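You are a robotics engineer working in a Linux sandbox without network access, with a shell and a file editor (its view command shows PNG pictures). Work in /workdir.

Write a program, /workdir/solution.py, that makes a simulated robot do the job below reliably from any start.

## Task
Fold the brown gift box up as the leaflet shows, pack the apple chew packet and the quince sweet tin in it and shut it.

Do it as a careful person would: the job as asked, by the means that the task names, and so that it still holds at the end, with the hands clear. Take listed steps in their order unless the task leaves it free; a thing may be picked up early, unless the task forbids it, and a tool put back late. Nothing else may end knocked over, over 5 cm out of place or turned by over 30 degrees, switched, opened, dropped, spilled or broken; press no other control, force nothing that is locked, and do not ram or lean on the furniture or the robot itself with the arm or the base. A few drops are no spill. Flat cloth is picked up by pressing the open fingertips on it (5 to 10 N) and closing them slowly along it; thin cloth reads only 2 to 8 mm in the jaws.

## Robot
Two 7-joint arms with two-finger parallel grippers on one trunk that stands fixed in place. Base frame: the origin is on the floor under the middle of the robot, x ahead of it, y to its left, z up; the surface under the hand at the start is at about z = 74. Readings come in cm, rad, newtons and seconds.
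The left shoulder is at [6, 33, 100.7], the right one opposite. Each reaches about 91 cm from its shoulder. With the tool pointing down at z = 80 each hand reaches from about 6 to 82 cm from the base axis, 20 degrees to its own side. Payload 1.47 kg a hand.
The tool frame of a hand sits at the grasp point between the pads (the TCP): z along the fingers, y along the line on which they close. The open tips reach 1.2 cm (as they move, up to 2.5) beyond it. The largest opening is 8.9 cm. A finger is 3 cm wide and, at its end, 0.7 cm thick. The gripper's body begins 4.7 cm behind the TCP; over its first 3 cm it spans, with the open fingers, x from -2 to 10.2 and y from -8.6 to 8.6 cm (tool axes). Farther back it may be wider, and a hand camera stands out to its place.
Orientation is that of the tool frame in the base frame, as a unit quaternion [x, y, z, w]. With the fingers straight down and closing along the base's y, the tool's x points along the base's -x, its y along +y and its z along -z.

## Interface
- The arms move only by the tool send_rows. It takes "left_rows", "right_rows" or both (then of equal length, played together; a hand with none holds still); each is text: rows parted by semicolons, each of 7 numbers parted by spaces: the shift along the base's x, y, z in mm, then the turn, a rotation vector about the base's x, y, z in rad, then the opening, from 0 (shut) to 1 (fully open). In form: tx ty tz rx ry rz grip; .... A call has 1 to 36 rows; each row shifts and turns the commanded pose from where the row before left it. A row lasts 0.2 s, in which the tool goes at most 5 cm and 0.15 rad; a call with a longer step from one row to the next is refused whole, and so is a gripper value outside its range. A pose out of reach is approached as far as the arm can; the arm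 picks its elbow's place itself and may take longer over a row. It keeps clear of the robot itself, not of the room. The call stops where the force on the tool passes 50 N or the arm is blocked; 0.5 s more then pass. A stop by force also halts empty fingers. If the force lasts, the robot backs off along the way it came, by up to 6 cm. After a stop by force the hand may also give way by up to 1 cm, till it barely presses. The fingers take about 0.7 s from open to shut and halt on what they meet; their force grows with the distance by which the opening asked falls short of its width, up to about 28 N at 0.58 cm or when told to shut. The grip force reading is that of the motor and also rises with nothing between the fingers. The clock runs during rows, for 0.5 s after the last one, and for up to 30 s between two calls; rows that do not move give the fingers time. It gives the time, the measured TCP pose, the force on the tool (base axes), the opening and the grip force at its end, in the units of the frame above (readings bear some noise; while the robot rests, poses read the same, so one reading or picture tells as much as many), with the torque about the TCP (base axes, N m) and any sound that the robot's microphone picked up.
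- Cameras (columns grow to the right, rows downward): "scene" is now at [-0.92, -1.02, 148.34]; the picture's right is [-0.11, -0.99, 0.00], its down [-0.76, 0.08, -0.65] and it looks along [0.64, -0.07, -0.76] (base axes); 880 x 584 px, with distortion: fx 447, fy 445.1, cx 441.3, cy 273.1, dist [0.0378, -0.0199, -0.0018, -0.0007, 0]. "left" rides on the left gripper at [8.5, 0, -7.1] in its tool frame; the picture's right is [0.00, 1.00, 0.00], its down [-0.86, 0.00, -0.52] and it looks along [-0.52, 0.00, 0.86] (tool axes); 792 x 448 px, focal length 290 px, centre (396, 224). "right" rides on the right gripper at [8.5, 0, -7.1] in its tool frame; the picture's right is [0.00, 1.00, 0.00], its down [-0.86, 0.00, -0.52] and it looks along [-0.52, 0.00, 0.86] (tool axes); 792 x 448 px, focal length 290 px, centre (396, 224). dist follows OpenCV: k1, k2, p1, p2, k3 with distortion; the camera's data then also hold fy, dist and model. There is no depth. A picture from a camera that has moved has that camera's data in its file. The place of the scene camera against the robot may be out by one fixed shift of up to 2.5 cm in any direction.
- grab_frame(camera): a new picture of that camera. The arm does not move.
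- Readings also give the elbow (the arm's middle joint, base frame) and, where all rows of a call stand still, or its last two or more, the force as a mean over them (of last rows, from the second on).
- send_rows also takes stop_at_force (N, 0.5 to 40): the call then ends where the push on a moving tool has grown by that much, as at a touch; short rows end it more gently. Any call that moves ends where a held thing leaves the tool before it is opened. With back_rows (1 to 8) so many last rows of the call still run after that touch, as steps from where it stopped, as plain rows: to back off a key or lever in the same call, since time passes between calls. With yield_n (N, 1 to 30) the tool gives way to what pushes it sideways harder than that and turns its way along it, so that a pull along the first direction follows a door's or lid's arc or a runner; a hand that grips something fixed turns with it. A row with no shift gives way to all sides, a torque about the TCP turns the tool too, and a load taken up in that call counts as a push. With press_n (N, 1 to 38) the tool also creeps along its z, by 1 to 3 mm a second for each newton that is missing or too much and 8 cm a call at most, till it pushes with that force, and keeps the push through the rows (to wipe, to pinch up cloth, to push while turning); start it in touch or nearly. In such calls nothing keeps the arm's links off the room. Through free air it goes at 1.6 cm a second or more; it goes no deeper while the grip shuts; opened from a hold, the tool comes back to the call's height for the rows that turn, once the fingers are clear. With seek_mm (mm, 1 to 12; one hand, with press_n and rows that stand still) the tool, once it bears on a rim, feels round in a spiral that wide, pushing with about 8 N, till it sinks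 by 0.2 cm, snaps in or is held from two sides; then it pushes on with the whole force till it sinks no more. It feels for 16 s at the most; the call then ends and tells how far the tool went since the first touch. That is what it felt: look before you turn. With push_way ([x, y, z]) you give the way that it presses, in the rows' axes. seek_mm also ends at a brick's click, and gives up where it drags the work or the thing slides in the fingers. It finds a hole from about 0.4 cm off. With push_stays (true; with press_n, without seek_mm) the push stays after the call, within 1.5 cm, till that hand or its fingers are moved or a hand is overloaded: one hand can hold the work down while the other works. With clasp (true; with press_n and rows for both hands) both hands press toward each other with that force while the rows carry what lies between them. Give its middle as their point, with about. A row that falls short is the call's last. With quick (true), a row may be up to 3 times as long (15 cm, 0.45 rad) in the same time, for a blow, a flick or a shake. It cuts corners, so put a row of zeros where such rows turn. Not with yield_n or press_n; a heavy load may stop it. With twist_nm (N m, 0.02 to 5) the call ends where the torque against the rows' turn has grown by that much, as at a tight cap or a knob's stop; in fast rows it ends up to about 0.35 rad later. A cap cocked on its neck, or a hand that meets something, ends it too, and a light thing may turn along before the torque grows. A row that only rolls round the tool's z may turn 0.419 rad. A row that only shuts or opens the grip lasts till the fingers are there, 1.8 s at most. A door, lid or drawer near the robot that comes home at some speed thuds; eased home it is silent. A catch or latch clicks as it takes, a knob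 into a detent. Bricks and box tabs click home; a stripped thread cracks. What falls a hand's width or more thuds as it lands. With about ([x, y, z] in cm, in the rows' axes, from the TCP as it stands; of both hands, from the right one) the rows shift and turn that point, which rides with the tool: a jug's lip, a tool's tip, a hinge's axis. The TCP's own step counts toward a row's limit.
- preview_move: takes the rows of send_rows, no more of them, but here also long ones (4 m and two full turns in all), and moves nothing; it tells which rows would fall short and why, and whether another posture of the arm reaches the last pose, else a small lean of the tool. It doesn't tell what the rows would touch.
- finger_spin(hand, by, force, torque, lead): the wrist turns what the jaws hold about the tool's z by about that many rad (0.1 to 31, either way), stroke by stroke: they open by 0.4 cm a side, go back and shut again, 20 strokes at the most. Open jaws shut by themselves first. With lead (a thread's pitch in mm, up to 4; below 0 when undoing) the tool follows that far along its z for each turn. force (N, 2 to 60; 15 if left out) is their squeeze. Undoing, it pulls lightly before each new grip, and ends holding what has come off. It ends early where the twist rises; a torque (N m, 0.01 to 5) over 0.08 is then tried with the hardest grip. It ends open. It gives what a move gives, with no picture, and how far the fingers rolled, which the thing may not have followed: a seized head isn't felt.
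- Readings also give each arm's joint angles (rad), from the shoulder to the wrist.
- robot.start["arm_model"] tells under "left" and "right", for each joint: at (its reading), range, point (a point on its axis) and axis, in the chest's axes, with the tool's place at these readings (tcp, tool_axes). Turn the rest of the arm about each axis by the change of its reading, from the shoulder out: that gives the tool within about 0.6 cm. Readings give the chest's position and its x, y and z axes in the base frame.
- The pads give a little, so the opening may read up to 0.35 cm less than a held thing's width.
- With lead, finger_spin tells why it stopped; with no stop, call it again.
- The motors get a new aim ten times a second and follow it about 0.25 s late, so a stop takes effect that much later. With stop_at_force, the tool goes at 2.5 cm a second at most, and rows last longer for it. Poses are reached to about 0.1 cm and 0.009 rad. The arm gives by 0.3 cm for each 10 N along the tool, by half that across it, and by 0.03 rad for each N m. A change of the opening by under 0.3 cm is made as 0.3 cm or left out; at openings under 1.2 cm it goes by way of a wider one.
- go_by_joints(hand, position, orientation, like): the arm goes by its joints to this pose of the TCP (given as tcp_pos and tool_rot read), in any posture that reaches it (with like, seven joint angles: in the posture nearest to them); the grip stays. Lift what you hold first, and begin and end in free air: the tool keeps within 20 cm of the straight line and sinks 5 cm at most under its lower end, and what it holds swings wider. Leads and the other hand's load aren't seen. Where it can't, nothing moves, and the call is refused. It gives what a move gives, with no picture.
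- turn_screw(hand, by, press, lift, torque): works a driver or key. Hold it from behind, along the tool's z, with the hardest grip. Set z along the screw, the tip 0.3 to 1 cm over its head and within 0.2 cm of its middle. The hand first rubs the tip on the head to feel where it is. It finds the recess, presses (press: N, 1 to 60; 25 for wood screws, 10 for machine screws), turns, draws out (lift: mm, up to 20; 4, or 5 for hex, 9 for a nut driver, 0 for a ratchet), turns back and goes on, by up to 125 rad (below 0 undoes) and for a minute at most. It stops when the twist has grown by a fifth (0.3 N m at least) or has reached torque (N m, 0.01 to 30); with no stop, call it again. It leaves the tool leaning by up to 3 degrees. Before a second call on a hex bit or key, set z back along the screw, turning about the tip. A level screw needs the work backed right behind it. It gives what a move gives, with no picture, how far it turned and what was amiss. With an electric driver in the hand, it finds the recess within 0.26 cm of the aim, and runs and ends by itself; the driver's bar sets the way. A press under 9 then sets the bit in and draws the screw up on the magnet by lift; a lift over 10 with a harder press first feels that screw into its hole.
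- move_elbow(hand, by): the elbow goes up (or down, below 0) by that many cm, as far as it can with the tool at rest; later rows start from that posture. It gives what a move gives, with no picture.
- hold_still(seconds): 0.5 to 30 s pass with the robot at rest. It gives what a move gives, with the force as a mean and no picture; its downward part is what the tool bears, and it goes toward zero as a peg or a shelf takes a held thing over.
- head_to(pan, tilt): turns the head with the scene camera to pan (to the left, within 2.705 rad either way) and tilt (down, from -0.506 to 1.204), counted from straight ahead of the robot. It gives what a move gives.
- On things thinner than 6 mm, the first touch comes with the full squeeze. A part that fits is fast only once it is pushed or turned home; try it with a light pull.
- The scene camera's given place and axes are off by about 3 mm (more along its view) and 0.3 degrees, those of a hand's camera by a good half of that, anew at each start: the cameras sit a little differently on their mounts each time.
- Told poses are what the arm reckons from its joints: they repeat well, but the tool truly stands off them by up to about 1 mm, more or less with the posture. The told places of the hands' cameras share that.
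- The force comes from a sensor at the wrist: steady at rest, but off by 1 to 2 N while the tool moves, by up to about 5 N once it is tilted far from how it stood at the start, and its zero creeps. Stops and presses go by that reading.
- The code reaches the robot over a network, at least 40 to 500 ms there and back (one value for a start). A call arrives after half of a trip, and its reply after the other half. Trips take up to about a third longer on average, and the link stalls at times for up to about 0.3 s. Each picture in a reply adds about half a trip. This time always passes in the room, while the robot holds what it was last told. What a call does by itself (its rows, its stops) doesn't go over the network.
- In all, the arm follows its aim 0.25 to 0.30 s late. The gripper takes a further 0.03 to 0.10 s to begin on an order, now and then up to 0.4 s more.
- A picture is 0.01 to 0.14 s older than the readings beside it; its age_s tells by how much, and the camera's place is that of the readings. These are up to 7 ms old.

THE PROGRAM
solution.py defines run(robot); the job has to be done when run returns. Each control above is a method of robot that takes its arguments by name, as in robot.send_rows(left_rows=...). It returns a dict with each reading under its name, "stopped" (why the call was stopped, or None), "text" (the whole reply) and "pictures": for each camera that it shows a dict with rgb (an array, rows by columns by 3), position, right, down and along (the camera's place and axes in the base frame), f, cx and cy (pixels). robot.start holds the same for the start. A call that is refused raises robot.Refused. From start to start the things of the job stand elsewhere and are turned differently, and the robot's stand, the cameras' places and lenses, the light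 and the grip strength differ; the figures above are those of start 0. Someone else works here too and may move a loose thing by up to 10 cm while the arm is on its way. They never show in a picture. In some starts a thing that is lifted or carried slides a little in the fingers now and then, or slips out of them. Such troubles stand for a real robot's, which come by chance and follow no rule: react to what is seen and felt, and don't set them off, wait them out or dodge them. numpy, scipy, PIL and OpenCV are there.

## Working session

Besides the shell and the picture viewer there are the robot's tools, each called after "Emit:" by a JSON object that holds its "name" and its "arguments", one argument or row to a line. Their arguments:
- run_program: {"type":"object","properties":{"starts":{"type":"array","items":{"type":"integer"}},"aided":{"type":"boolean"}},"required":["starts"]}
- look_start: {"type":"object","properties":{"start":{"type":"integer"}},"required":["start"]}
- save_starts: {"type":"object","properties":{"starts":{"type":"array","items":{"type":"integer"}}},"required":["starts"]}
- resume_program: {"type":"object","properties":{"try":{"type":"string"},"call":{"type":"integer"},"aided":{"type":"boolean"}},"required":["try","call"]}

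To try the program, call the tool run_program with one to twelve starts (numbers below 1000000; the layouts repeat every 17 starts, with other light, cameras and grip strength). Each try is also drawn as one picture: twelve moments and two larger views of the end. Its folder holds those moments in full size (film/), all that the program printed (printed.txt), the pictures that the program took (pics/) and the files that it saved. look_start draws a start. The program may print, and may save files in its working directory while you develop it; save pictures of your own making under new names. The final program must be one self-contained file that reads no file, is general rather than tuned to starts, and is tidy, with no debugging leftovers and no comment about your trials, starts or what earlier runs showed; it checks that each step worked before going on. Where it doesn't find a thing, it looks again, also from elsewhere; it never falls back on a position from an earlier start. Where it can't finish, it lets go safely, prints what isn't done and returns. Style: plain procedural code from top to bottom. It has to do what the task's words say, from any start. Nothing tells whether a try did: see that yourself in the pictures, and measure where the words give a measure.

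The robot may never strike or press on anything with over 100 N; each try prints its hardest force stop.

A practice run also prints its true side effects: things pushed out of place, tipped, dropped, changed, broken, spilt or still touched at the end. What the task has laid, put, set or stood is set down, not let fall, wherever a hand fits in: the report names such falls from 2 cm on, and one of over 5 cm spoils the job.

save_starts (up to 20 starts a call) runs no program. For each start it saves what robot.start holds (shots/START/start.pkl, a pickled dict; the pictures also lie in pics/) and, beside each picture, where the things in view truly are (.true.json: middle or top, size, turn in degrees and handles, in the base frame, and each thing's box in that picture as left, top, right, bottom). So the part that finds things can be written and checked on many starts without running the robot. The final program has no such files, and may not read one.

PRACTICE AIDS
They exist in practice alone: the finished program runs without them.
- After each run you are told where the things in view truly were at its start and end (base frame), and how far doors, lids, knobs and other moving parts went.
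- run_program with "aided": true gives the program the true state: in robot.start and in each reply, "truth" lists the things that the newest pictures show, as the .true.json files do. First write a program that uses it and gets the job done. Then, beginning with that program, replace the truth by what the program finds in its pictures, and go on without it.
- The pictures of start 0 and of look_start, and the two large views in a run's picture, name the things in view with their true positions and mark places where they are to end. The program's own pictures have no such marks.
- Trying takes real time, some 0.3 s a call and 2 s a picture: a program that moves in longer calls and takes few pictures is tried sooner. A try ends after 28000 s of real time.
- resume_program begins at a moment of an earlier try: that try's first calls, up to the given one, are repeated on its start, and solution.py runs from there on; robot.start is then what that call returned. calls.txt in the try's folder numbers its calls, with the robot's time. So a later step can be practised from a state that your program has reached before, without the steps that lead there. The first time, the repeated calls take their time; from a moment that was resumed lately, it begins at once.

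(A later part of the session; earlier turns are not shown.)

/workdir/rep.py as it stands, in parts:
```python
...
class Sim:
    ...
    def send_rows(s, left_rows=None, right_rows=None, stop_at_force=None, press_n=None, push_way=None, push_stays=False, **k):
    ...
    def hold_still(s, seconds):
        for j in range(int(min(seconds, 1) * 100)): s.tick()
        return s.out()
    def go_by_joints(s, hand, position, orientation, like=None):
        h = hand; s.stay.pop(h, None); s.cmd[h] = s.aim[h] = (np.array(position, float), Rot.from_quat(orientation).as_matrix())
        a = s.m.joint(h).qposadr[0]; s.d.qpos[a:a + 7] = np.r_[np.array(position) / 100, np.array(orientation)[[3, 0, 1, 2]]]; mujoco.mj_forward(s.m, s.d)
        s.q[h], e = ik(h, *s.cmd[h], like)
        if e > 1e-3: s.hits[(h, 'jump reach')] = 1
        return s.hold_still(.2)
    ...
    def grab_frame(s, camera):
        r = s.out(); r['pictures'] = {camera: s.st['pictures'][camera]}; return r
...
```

View /workdir/tmp/rep.png

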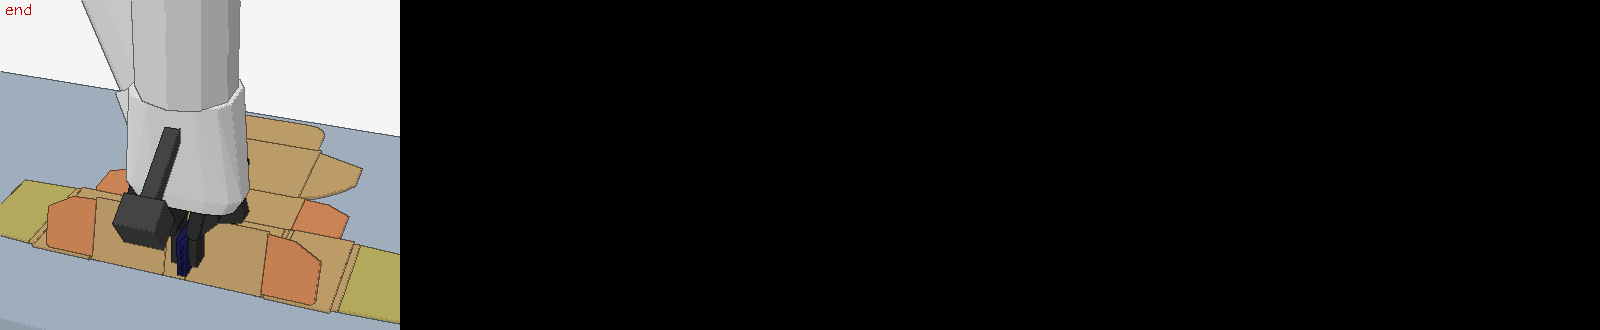

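```bash
cd /workdir
cat > lib1.py <<'EOF'
import numpy as np, cv2
from scipy.spatial.transform import Rotation as Rot
np.set_printoptions(precision=2, suppress=True, linewidth=170)
S = {}
HANDS = ('left', 'right')
SIDE = {'left': 1, 'right': -1}
OTHER = {'left': 'right', 'right': 'left'}
DOWN = np.array([[-1., 0, 0], [0, 1, 0], [0, 0, -1]])
CAM_P = np.array([8.5, 0, -7.1])
CAM_R = np.array([[0, 1, 0], [-0.8555, 0, -0.5178], [-0.5178, 0, 0.8555]]).T
X, Y, Z = np.eye(3)
OPEN = 8.88
MID = 0.14

def unit(v):
    v = np.asarray(v, float); return v / np.linalg.norm(v)

def rot(axis, deg):
    return Rot.from_rotvec(unit(axis) * np.radians(deg)).as_matrix()

def sin(d): return np.sin(np.radians(d))
def cos(d): return np.cos(np.radians(d))

def note(r):
    S['r'] = r
    return r

def pose(h):
    r = S['r']
    return np.array(r[h + '_tcp_pos'], float), Rot.from_quat(r[h + '_tool_rot']).as_matrix()

def begin(robot):
    S['robot'] = robot; note(robot.start)
    S['width'] = {h: robot.start[h + '_width'] if robot.start[h + '_grip_force'] < 8 else 0 for h in HANDS}
    S['cmd'] = {h: pose(h) for h in HANDS}

JP = np.array([[0, 0, 0], [0, 0, 0], [0, 0, 29.3], [5.25, 0, 29.3], [-2.5, 0, 63.55], [-2.5, 0, 63.55], [-10.1, 0, 73.25], [-10.1, 0, 88.23]])
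LIM = np.array([[-3.054, 3.054], [-2.02, 2.06], [-3.054, 3.054], [-0.05, 3.159], [-3.054, 3.054], [-1.658, 3.107], [-3.054, 3.054]])
def fk(h, q):
    s = -SIDE[h]
    R = np.eye(3); p = np.array([6, -33. * s, 100.7]); P = []; A = []
    for j in range(7):
        c, n = np.cos(q[j]), np.sin(q[j])
        P.append(p)
        if j % 2: A.append(R[:, 1]); R = R @ np.array([[c, 0, n], [0, 1, 0], [-n, 0, c]])
        else: A.append(s * R[:, 2]); R = R @ np.array([[c, -s * n, 0], [s * n, c, 0], [0, 0, 1]])
        p = p + R @ (JP[j + 1] - JP[j])
    return p, R * [-1, -1, 1], np.array(P), np.array(A)

def ik(h, p, R, q0, rest=None, n=80):
    q = np.array(q0, float); rest = np.array(q0 if rest is None else rest, float)
    for i in range(n):
        p1, R1, P, A = fk(h, q)
        e = np.r_[(p - p1) / 30, Rot.from_matrix(R @ R1.T).as_rotvec()]
        J = np.c_[np.cross(A, p1 - P) / 30, A].T
        Ji = J.T @ np.linalg.inv(J @ J.T + 1e-3 * np.eye(6))
        d = Ji @ e + (0.3 if i < n - 15 else 0) * (np.eye(7) - Ji @ J) @ ((rest - q) * [1, 1, 1, 0, .3, 0, 0])
        q = q + d / max(1, np.abs(d).max() / 0.3)
        q[6] = (q[6] + np.pi) % (2 * np.pi) - np.pi
        q[:6] = np.clip(q[:6], LIM[:6, 0], LIM[:6, 1])
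    return q, np.linalg.norm(e)

def posture(h, p, R):
    s = -SIDE[h]
    a = s * np.arctan2(p[1] + 33 * s, p[0] - 6)
    return ik(h, np.array(p, float), R, [a, 0.3, 0, 1.7, 0, 1.2, 0])

def jump(h, p, R):
    q, e = posture(h, p, R)
    r = note(S['robot'].go_by_joints(hand=h, position=[float(x) for x in p], orientation=[float(x) for x in Rot.from_matrix(R).as_quat()], like=[float(x) for x in q]))
    S['cmd'][h] = (np.array(p, float), R)
    return r

def cam_pose(eye, at, up):
    z = unit(np.array(at, float) - eye); y = -np.array(up, float); y = unit(y - z * (y @ z)); x = np.cross(y, z)
    R = Rot.from_matrix(np.stack([x, y, z], 1) @ CAM_R.T).as_matrix()
    return np.array(eye) - R @ CAM_P, R

def grab(c):
    r = S['robot'].grab_frame(camera=c)
    S['g'] = r
    return r['pictures'][c]

def tool(az, lean=0, lean_az=0):
    return rot([-sin(lean_az), cos(lean_az), 0], lean) @ rot(Z, az - 180) @ DOWN

def tip_z(w):
    return 5.5 * np.sqrt(1 - ((w / 2 - 0.9) / 5.5) ** 2) - 3.01

def path(ways, step=4.0, turn=0.13, **kw):
    """ways: hand -> list of (p, R, width); lists of equal length"""
    hs = list(ways); rows = {h: [] for h in hs}
    cur = {h: S['cmd'][h] for h in hs}
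    for k in range(len(ways[hs[0]])):
        n = 1; D = {}
        for h in hs:
            p, R, w = ways[h][k]
            p = np.array(p, float)
            d = p - cur[h][0]; t = Rot.from_matrix(R @ cur[h][1].T).as_rotvec()
            n = max(n, int(np.ceil(np.linalg.norm(d) / step - 1e-6)), int(np.ceil(np.linalg.norm(t) / turn - 1e-6)))
            if w is not None: S['width'][h] = w
            D[h] = (d, t, min(1, max(0, S['width'][h] / OPEN))); cur[h] = (p, R)
        for h, (d, t, g) in D.items():
            rows[h] += ['%.3f %.3f %.3f %.5f %.5f %.5f %.4f' % (*(d * 10 / n), *(t / n), g)] * n
    N = len(rows[hs[0]])
    for i in range(0, N, 36):
        r = note(S['robot'].send_rows(**{h + '_rows': ';'.join(rows[h][i:i + 36]) for h in hs}, **kw))
        bad = [k for k in r if 'reach' in k]
        for k in bad: print(k, r[k])
        if r['stopped']:
            if 'stop_at_force' not in kw: print('stopped', r['stopped'])
            for h in hs: S['cmd'][h] = pose(h)
            return r
    for h in hs: S['cmd'][h] = pose(h) if bad else cur[h]
    return r

def go(h, *ways, **kw):
    return path({h: list(ways)}, **kw)

def shifted(way, d, w=None):
    return way[0] + np.array(d, float), way[1], way[2] if w is None and len(way) > 2 else w

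def drawn(way, d, w=None):
    return shifted(way, -d * way[1][:, 2], w)

def turned(way, point, axis, deg):
    T = rot(axis, deg)
    return point + T @ (way[0] - point), T @ way[1], way[2]

def here(h):
    return (*S['cmd'][h], S['width'][h])

def grip(h, w):
    return go(h, (*S['cmd'][h], w))

def press(h, n):
    g = S['width'][h] / OPEN
    r = note(S['robot'].send_rows(**{h + '_rows': ';'.join(['0 0 0 0 0 0 %.4f' % g] * 3)}, press_n=n, push_way=[0, 0, -1], push_stays=True))
    S['cmd'][h] = pose(h)
    return r

def swing_twist(h, R):
    up = -R[:, 2]; axis = np.cross(Z, up); n = np.linalg.norm(axis)
    swing = axis / max(n, 1e-9) * np.arctan2(n, up[2])
    x = Rot.from_rotvec(-swing).apply(R[:, 0].copy())
    az = np.degrees(np.arctan2(x[1], x[0])); middle = -40 * SIDE[h]
    return swing, (az - middle + 180) % 360 - 180 + middle

def between(h, a, b):
    """poses from a to b that keep the last joint inside its range"""
    (s0, a0), (s1, a1) = swing_twist(h, a[1]), swing_twist(h, b[1])
    n = int(max(1, np.ceil(np.hypot(a1 - a0, np.degrees(np.linalg.norm(s1 - s0))) / 21)))
    return [(a[0] + (b[0] - a[0]) * t, Rot.from_rotvec(s0 + (s1 - s0) * t).as_matrix() @ tool(a0 + (a1 - a0) * t), b[2]) for t in np.arange(1, n + 1) / n]

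def travel(h, *ways, **kw):
    out = [here(h)]
    for w in ways: out += between(h, out[-1], w)
    return go(h, *out[1:], **kw)

def B(u, v, z=0):
    return S['C'] + S['R'] @ [u, v, z]

def Bd(*d):
    return S['R'] @ np.array(d, float)

def tip(at, R, w=0, side=0):
    """pose that puts the fingertips' middle at this point; all in the box frame"""
    return B(*(np.array(at, float) - R[:, 2] * tip_z(w))), S['R'] @ R, w

FINGER = np.array([[x * a, y * b, z] for x, y, z in ((1.5, .47, 0), (.8, 1.25, -.7)) for a in (1, -1) for b in (1, -1)])
def behind(at, normal, R):
    """shut fingertips just behind a panel's middle plane; normal is the way of the push"""
    normal = np.array(normal, float)
    return tip(np.array(at, float) - normal * ((FINGER @ R.T @ normal).max() + MID), R)

def arc(hinge, e0, e1, r, a0, a1, R, n=None):
    """push a panel round its hinge; it points along e0 at 0 and along e1 at 90 degrees"""
    e0, e1 = np.array(e0, float), np.array(e1, float)
    n = n or int(np.ceil(abs(np.radians(a1 - a0)) * r / 1.0))
    return [behind(hinge + r * (e0 * cos(a) + e1 * sin(a)), e1 * cos(a) - e0 * sin(a), R) for a in np.linspace(a0, a1, n + 1)]

# ---- dev only
def truth(r=None):
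    t = (r or S['r']).get('truth', [])
    return t.get('things', t) if isinstance(t, dict) else t
ABBR = {'front wall': 'FW', 'back wall': 'BW', 'lid': 'lid', 'tuck flap': 'flap', 'front ear': 'fe', 'back ear': 'be', 'outer wall': 'out', 'wall top': 'top', 'inner wall': 'in', 'lid wing': 'wing'}
def angles(r=None):
    out = []
    for a in truth(r):
        if a['name'] == 'brown gift box': out.append('box %s %.1f t%s' % (a['centre'], a['yaw'] + 90, a['tilt']))
        if 'now' in a and abs(a['now']) > 1.9:
            n = a['name'][15:]; p = ''
            for k in HANDS:
                if n.startswith(k): n = n[len(k) + 1:]; p = k[0].upper()
            out.append('%s=%.0f' % (p + ABBR.get(n, n), a['now']))
    return ' '.join(out)

def say(tag, h=None, views=None):
    r = S['r']
    print(tag, '' if not h else '%s F%s w%.2f' % (h[0], np.round(r[h + '_force'], 1), r[h + '_width']), '|', angles(), [(k, v) for k, v in r.items() if 'sound' in k or 'hear' in k] or '')
    if views: snap(tag, views)

def ang(name, r=None):
    for a in truth(r):
        if a['name'] == 'brown gift box ' + name: return a['now']

def snap(*a, **k):
    if type(S['robot']).__name__ == 'Sim': S['robot'].snap(*a, **k)

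def locate():
    for i in range(2):
        for a in truth(S['g'] if i else None):
            if a['name'] == 'brown gift box':
                S['C'] = np.array([*a['centre'][:2], 74.]); S['R'] = rot(Z, a['yaw'] + 90); return
        grab('scene')
    raise RuntimeError('no box')
FRONT = ((-70, -25, 45),); LEFT = ((-10, 75, 25),); RIGHT = ((-10, -75, 25),); AHEAD = ((-80, 1, 18),)
EOF
cat > f1.py <<'EOF'
def side_tool(h, lean):
    s = SIDE[h]
    return tool(-90 * s, lean, 90 * s)

def park(h, z=100):
    s = SIDE[h]
    return np.array([45, 30 * s, z]), tool(-90 * s, 20, 90 * s), 0

def wall_grip(h, angle, w):
    """pose for the front wall, standing at this angle, between the pads"""
    s = SIDE[h]
    T = rot(Y, angle - 90)
    return tip(np.array([-5.41, 3.6 * s, MID]) + T @ [0, 0, 2.6], T @ side_tool(h, 25), w)

def take_wall(h, angle):
    w = wall_grip(h, angle, 0)
    travel(h, drawn(w, 9, 3.5))
    go(h, drawn(w, 4, 3.5), shifted(w, [0, 0, 0], 3.5), step=2)
    grip(h, 0)

def leave(h, w=3.5, d=8):
    grip(h, w)
    go(h, drawn(here(h), d), step=2.5)

def drag(edge):
    R = tool(0, 12, 0); w = 7.5
    a = tip([.5, 0, .28 + .31], R, w)
    travel('left', shifted(a, [0, 0, 8]), shifted(a, [0, 0, .4]))
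    press('left', 9); say('pressed', 'left')
    dz = pose('left')[0][2] - a[0][2]
    S['C'] = np.array([edge + 7.8, 0, 74]); S['R'] = np.eye(3)
    b = shifted(tip([.5, 0, .28 + .31], R, w), [0, 0, dz])
    go('left', b, step=1, turn=.04, press_n=9, push_way=[0, 0, -1]); S['cmd']['left'] = pose('left')
    press('left', 15); say('dragged', 'left')

def front_wall():
    R = tool(40, 55, 220)
    way = arc([-5.41, -4.5, MID], -X, Z, 3.9, -36, 85, R, 14)
    travel('right', shifted(way[0], [-5, -4, 12]), shifted(way[0], [-4.5, 0, 0]))
    go('right', way[0], step=1.5); say('under', 'right', RIGHT)
    go('right', *way[1:8]); say('half', 'right')
    go('right', *way[8:]); say('front', 'right', RIGHT)
    go('right', drawn(here('right'), 4), step=1); say('free', 'right')
    path({'right': [shifted(here('right'), [0, -8, 8])], 'left': [shifted(here('left'), [0, 0, 10])]})

def back_wall(x):
    travel('right', (np.array([50, -30, 92]), side_tool('right', 70), 0))
    locate(); a = ang('front wall')
    travel('left', shifted(here('left'), [0, 8, 2]))
    take_wall('left', a); say('held', 'left', LEFT)
    S['C'] = np.array([x, 0, 74]); S['R'] = np.eye(3)
    held = wall_grip('left', a, 0)
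    go('left', shifted(held, [0, 0, .15]), step=1.5)
    go('left', turned(held, B(-5.41, 0, MID), Y, -19), turn=.05); say('tilted', 'left')
    R = side_tool('right', 70)
    w0 = tip([17.3, -10.2, 2.6], R)
    travel('right', shifted(w0, [0, -7, 1]), w0); say('under', 'right', RIGHT)
    go('left', turned(held, B(-5.41, 0, MID), Y, -11), turn=.03)
    leave('left'); say('rests', 'right')
    R2 = tool(180, 40, 180)
    b = tip([-.3, 2, .28 + .96], R2, 5)
    travel('left', shifted(here('left'), [0, 0, 5]), shifted(b, [-3, 0, 12]), shifted(b, [0, 0, 3.5]))
    go('left', shifted(b, [0, 0, .2]), step=.7)
    press('left', 20); say('pressed', 'left', RIGHT)
    locate()
    way = arc([5.41, -10.2, MID], X, Z, 12.3, 25, 119, R)
    go('right', *way[:12]); say('half', 'right')
    go('right', *way[12:]); say('back', 'right', LEFT)
    go('right', *way[-2:-9:-1], shifted(way[-8], [0, -8, 0])); say('free', 'right')
    go('left', shifted(here('left'), [-1, 0, 4]), shifted(here('left'), [-4, 0, 12]))

def overbend(h):
    locate(); a = ang('front wall')
    take_wall(h, a); say('held', h)
    go(h, *[shifted(wall_grip(h, b, 0), [0, 0, -.05]) for b in np.linspace(a, 111, 12)]); say('over', h, RIGHT)
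    go(h, *[shifted(wall_grip(h, b, 0), [0, 0, -.05]) for b in np.linspace(111, 90, 6)]); say('back', h)

def ears(h):
    s = SIDE[h]; R = side_tool(h, 60)
    for k in (-1, 1):
        way = arc([5.41 * k, 8.495 * s, 3.0], Y * s, -X * k, 3.4, -20, 108, R, 12)
        travel(h, shifted(way[0], Bd(0, 7 * s, 2)))
        go(h, way[0], *way, step=2); say('ear', h, FRONT if k == 1 else None)
        go(h, shifted(way[-1], Bd(0, 3 * s, 0)), shifted(way[-1], Bd(0, 12 * s, 2)), step=2); say('free', h)

def chain(h):
    s = SIDE[h]; o = OTHER[h]; R = side_tool(h, 55)
    held = here(o)
    go(o, turned(held, B(0, -12 * s, 0), Bd(1, 0, 0), 10.5 * s), turn=.04); say('rolled', o)
    w0 = tip([-1, 19.6 * s, 1.7], R)
    travel(h, shifted(w0, Bd(0, 7 * s, 3)), shifted(w0, Bd(0, 5 * s, 0)), w0); say('under', h, AHEAD)
    go(o, held, turn=.04); say('rests', h)
    way = arc([-1, 8.84 * s, MID], Y * s, Z, 10.2, 20, 90, R) + arc([-1, 8.6 * s, 6.3], Z, -Y * s, 3.9, 10, 100, R)
    go(h, *way[:14]); say('up', h, AHEAD)
    go(h, *way[14:]); say('over', h, AHEAD)
    go(h, shifted(here(h), Bd(0, 3 * s, 4)), shifted(here(h), Bd(0, 12 * s, 9)), step=1.5); say('free', h)
    way = []
    for psi, z in ((45, 4.6), (60, 4.4), (75, 4.1), (90, 3.8), (105, 3.4), (120, 2.95), (135, 2.5), (150, 2.15), (165, 1.95), (180, 1.94)):
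        inner = np.array([8.155 - 4.3 * sin(psi) + MID * cos(psi), 6.24 + 4.3 * cos(psi) + MID * sin(psi)]); outer = np.array([9.0, z])
        d = outer - inner; m = (outer + inner) / 2
        way.append(tip([-1, m[0] * s, m[1]], tool(180, np.degrees(np.arctan2(-d[1], d[0])), 90 * s), np.linalg.norm(d)))
    travel(h, shifted(drawn(way[0], 8), Bd(0, 3 * s, 0)))
    go(h, shifted(way[0], Bd(0, 3.5 * s, 1)), way[0], step=1); say('straddle', h, AHEAD)
    go(h, *way[1:4], turn=.06); say('level', h)
    go(h, *way[4:7], turn=.06); say('135', h, AHEAD)
    go(h, *way[7:-1], turn=.06); say('165', h)
    go(h, shifted(way[-1], [0, 0, 0], 0)); note(S['robot'].hold_still(seconds=.6)); say('pinched', h, FRONT)

def start(robot):
    begin(robot)
    jump('left', [50, 30, 100], tool(0))
    jump('right', [45, -30, 100], tool(40))
    grab('scene'); locate()

def run(robot):
    start(robot)
    drag(40)
    front_wall()
    back_wall(51)
    overbend('left')
    ears('right')
    leave('left'); travel('left', park('left', 92)); say('let go'); locate()
    travel('right', park('right', 92)); take_wall('right', ang('front wall')); go('right', wall_grip('right', 90, 0))
    ears('left')
    chain('left')
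    leave('right'); travel('right', park('right', 92))
    chain('right')
    leave('left', 2.5); leave('right', 2.5); say('end', None, FRONT)
EOF
cat lib1.py f1.py > solution.py && python rep.py 8
```

```text
pressed l F[-1.2  0.   9. ] w7.52 | box [55.8, -1.7, 74.14] 0.0 t0 
dragged l F[ 2.3 -0.7 15. ] w7.56 | box [48.76, -0.16, 74.14] -0.6 t0 
  [rep] call 9 HITS right>reach
  [rep] call 10 HITS right1:link>front wall
under r F[-33.6  -3.1  -0.2] w-0.22 | box [49.31, -0.03, 74.14] 1.6 t0 
  [rep] call 11 HITS right1:link>front wall
half r F[-0.9  0.2 -3.7] w-0.18 | box [49.26, -0.04, 74.15] 1.6 t0 FW=20 
front r F[-3.3  1.  -3.5] w-0.18 | box [49.26, -0.06, 74.15] 1.7 t0 FW=66 
free r F[-0. -0.  0.] w-0.17 | box [49.31, -0.07, 74.14] 1.8 t0 FW=48 
  [rep] call 14 HITS right>reach
  [rep] call 15 HITS right>reach
held l F[ 2.8 -0.5  9.7] w0.27 | box [48.99, -0.04, 74.15] 2.0 t0 FW=47 
tilted l F[ 2.6 -0.1 14.5] w0.27 | box [50.38, 0.05, 75.59] 0.2 t15 FW=43 
under r F[ 0.  0. -0.] w-0.17 | box [50.34, 0.06, 75.6] 0.3 t15 FW=43 
rests r F[ 0.1 -0.1 -0.2] w-0.17 | box [50.41, 0.06, 75.3] 0.3 t12 FW=47 
  [rep] call 26 HITS left>j7
pressed l F[ 4.8  0.6 20. ] w5.03 | box [50.49, 0.09, 74.15] 0.6 t0 FW=47 BW=14 lid=7 Rwing=12 
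half r F[ 1.6 -0.1 -1. ] w-0.18 | box [50.46, 0.08, 74.15] 0.5 t0 FW=47 BW=66 lid=11 Rwing=8 
back r F[ 1.9 -0.4  0.3] w-0.18 | box [50.44, 0.07, 74.15] 0.3 t0 FW=47 BW=110 lid=11 Rwing=9 
free r F[ 0. -0.  0.] w-0.17 | box [50.44, 0.07, 74.14] 0.3 t0 FW=47 BW=92 
  [rep] call 33 HITS left>j7
held l F[ 2.8 -0.4  8.3] w0.27 | box [50.19, 0.09, 74.15] 0.4 t0 FW=47 BW=91 
  [rep] call 36 HITS left:body>left lid wing
over l F[-1.3  0.1  5.3] w0.27 | box [50.7, 0.1, 74.14] 0.3 t0 FW=111 BW=91 
  [rep] call 37 HITS left:body>left lid wing
back l F[0.8 0.2 3.1] w0.27 | box [50.51, 0.09, 74.15] 0.3 t0 FW=90 BW=91 
ear r F[-0.2 -2.7  0.1] w-0.17 | box [50.49, 0.17, 74.15] 0.5 t0 FW=90 BW=91 Rfe=104 
free r F[ 0. -0.  0.] w-0.17 | box [50.48, 0.1, 74.15] 0.3 t0 FW=90 BW=91 Rfe=86 
ear r F[ 0.9 -2.9  0. ] w-0.17 | box [50.48, 0.27, 74.46] 0.6 t2 FW=91 BW=92 Rfe=86 Rbe=101 
free r F[ 0. -0.  0.] w-0.17 | box [50.48, 0.18, 74.27] 0.2 t1 FW=90 BW=91 Rfe=86 Rbe=82 
let go  | box [50.47, 0.18, 74.14] 0.2 t0 FW=92 BW=91 Rfe=86 Rbe=82 
ear l F[0.6 2.3 0.1] w-0.18 | box [50.45, 0.05, 74.14] 0.2 t0 FW=90 BW=91 Lfe=104 Rfe=86 Rbe=82 
free l F[-0.  0.  0.] w-0.17 | box [50.47, 0.09, 74.15] 0.1 t0 FW=90 BW=91 Lfe=86 Rfe=86 Rbe=82 
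ear l F[-0.2  2.3 -0. ] w-0.18 | box [50.52, -0.04, 74.14] -0.3 t0 FW=90 BW=90 Lfe=85 Lbe=102 Rfe=86 Rbe=82 
free l F[-0.  0.  0.] w-0.17 | box [50.46, 0.05, 74.15] 0.2 t0 FW=90 BW=91 Lfe=85 Lbe=84 Rfe=86 Rbe=82 
rolled r F[-0.1 -0.  -0.6] w0.27 | box [50.47, -0.25, 76.1] 0.2 t9 FW=90 BW=91 Lfe=85 Lbe=84 Lout=-8 Ltop=-4 Lin=-3 Rfe=86 Rbe=82 Rout=5 Rtop=2 Rin=2 
under l F[-0.   2.9  4.8] w-0.18 | box [50.47, -0.28, 76.13] 0.1 t9 FW=90 BW=91 Lfe=85 Lbe=83 Rfe=86 Rbe=82 Rout=4 Rtop=2 
rests l F[-0.   3.   4.8] w-0.18 | box [50.47, -0.01, 74.24] 0.1 t1 FW=91 BW=91 Lfe=85 Lbe=83 Lout=11 Ltop=6 Lin=6 Rfe=86 Rbe=82 
up l F[-0.1  1.6  0.5] w-0.18 | box [50.48, 0.0, 74.29] 0.0 t1 FW=90 BW=90 Lfe=89 Lbe=89 Lout=82 Ltop=8 Lin=7 Rfe=86 Rbe=82 
over l F[-0.4  0.1  4.6] w-0.18 | box [50.48, -0.07, 74.15] 0.1 t0 FW=90 BW=91 Lfe=89 Lbe=89 Lout=90 Ltop=96 Lin=15 Rfe=86 Rbe=82 
free l F[-0.  0.  0.] w-0.17 | box [50.47, -0.05, 74.15] 0.2 t0 FW=90 BW=90 Lfe=88 Lbe=88 Lout=72 Ltop=78 Rfe=86 Rbe=82 
straddle l F[-0.1  2.3 -0.1] w6.13 | box [50.48, -0.18, 74.15] -0.1 t0 FW=90 BW=90 Lfe=89 Lbe=89 Lout=83 Ltop=77 Rfe=86 Rbe=82 
level l F[0.2 0.1 2.1] w5.78 | box [50.47, -0.13, 74.15] 0.1 t0 FW=90 BW=90 Lfe=89 Lbe=89 Lout=84 Ltop=91 Lin=12 Rfe=86 Rbe=82 
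135 l F[-0.1 -1.5  3.1] w4.10 | box [50.46, -0.07, 74.15] 0.3 t0 FW=90 BW=91 Lfe=89 Lbe=89 Lout=89 Ltop=97 Lin=44 Rfe=86 Rbe=82 
165 l F[-0.4 -6.4  5.4] w2.18 | box [50.46, 0.03, 74.14] 0.4 t0 FW=90 BW=91 Lfe=89 Lbe=89 Lout=89 Ltop=96 Lin=69 Rfe=86 Rbe=82 
pinched l F[-0.1 -2.3  4.9] w0.92 | box [50.46, 0.02, 74.14] 0.4 t0 FW=90 BW=90 Lfe=89 Lbe=89 Lout=89 Ltop=91 Lin=90 Rfe=86 Rbe=82 
rolled l F[ 0.  -0.  -0.4] w0.92 | box [50.41, 0.47, 76.1] 0.2 t10 FW=91 BW=90 Lfe=89 Lbe=89 Lout=89 Ltop=89 Lin=92 Rfe=86 Rbe=82 
under r F[-0.  0. -0.] w-0.17 | box [50.37, 0.47, 76.08] 0.1 t10 FW=91 BW=90 Lfe=89 Lbe=89 Lout=89 Ltop=89 Lin=92 Rfe=86 Rbe=82 
rests r F[ 0.1 -0.8 -0.6] w-0.17 | box [50.42, 0.12, 74.29] 0.2 t1 FW=91 BW=90 Lfe=89 Lbe=89 Lout=90 Ltop=89 Lin=92 Rfe=86 Rbe=82 Rout=12 Rtop=7 Rin=6 
up r F[ 0.  -1.4 -0.1] w-0.17 | box [50.42, 0.13, 74.25] 0.2 t1 FW=91 BW=89 Lfe=89 Lbe=89 Lout=90 Ltop=88 Lin=92 Rfe=89 Rbe=89 Rout=82 Rtop=9 Rin=8 
over r F[ 0.  -0.1  4.2] w-0.18 | box [50.44, 0.16, 74.15] 0.2 t0 FW=91 BW=89 Lfe=89 Lbe=89 Lout=89 Ltop=89 Lin=92 Rfe=89 Rbe=89 Rout=90 Rtop=84 Rin=15 
free r F[ 0. -0.  0.] w-0.17 | box [50.42, 0.11, 74.15] 0.2 t0 FW=91 BW=89 Lfe=89 Lbe=89 Lout=89 Ltop=90 Lin=91 Rfe=88 Rbe=88 Rout=72 Rtop=66 
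straddle r F[-0.1 -3.2  1.7] w6.12 | box [50.42, 0.17, 74.15] 0.2 t0 FW=91 BW=90 Lfe=89 Lbe=89 Lout=89 Ltop=89 Lin=92 Rfe=89 Rbe=89 Rout=88 Rtop=66 
level r F[ 0.  -0.9  2.2] w5.78 | box [50.43, 0.14, 74.14] 0.2 t0 FW=91 BW=90 Lfe=89 Lbe=89 Lout=89 Ltop=89 Lin=92 Rfe=89 Rbe=89 Rout=90 Rtop=79 Rin=12 
135 r F[0.  0.2 4.3] w4.10 | box [50.44, 0.13, 74.14] 0.2 t0 FW=91 BW=90 Lfe=89 Lbe=89 Lout=89 Ltop=89 Lin=92 Rfe=89 Rbe=89 Rout=90 Rtop=98 Rin=34 
165 r F[-0.   0.2  4.5] w2.16 | box [50.44, 0.14, 74.14] 0.2 t0 FW=91 BW=90 Lfe=89 Lbe=89 Lout=89 Ltop=89 Lin=91 Rfe=89 Rbe=89 Rout=90 Rtop=97 Rin=66 
pinched r F[-0.1 -2.4  5.6] w0.93 | box [50.44, 0.15, 74.14] 0.2 t0 FW=91 BW=90 Lfe=89 Lbe=89 Lout=89 Ltop=89 Lin=92 Rfe=89 Rbe=89 Rout=90 Rtop=88 Rin=92 
end  | box [50.44, 0.18, 74.14] 0.2 t0 FW=91 BW=90 Lfe=89 Lbe=89 Lout=89 Ltop=88 Lin=91 Rfe=89 Rbe=89 Rout=89 Rtop=89 Rin=90 
sim 161 s in 51 s
```

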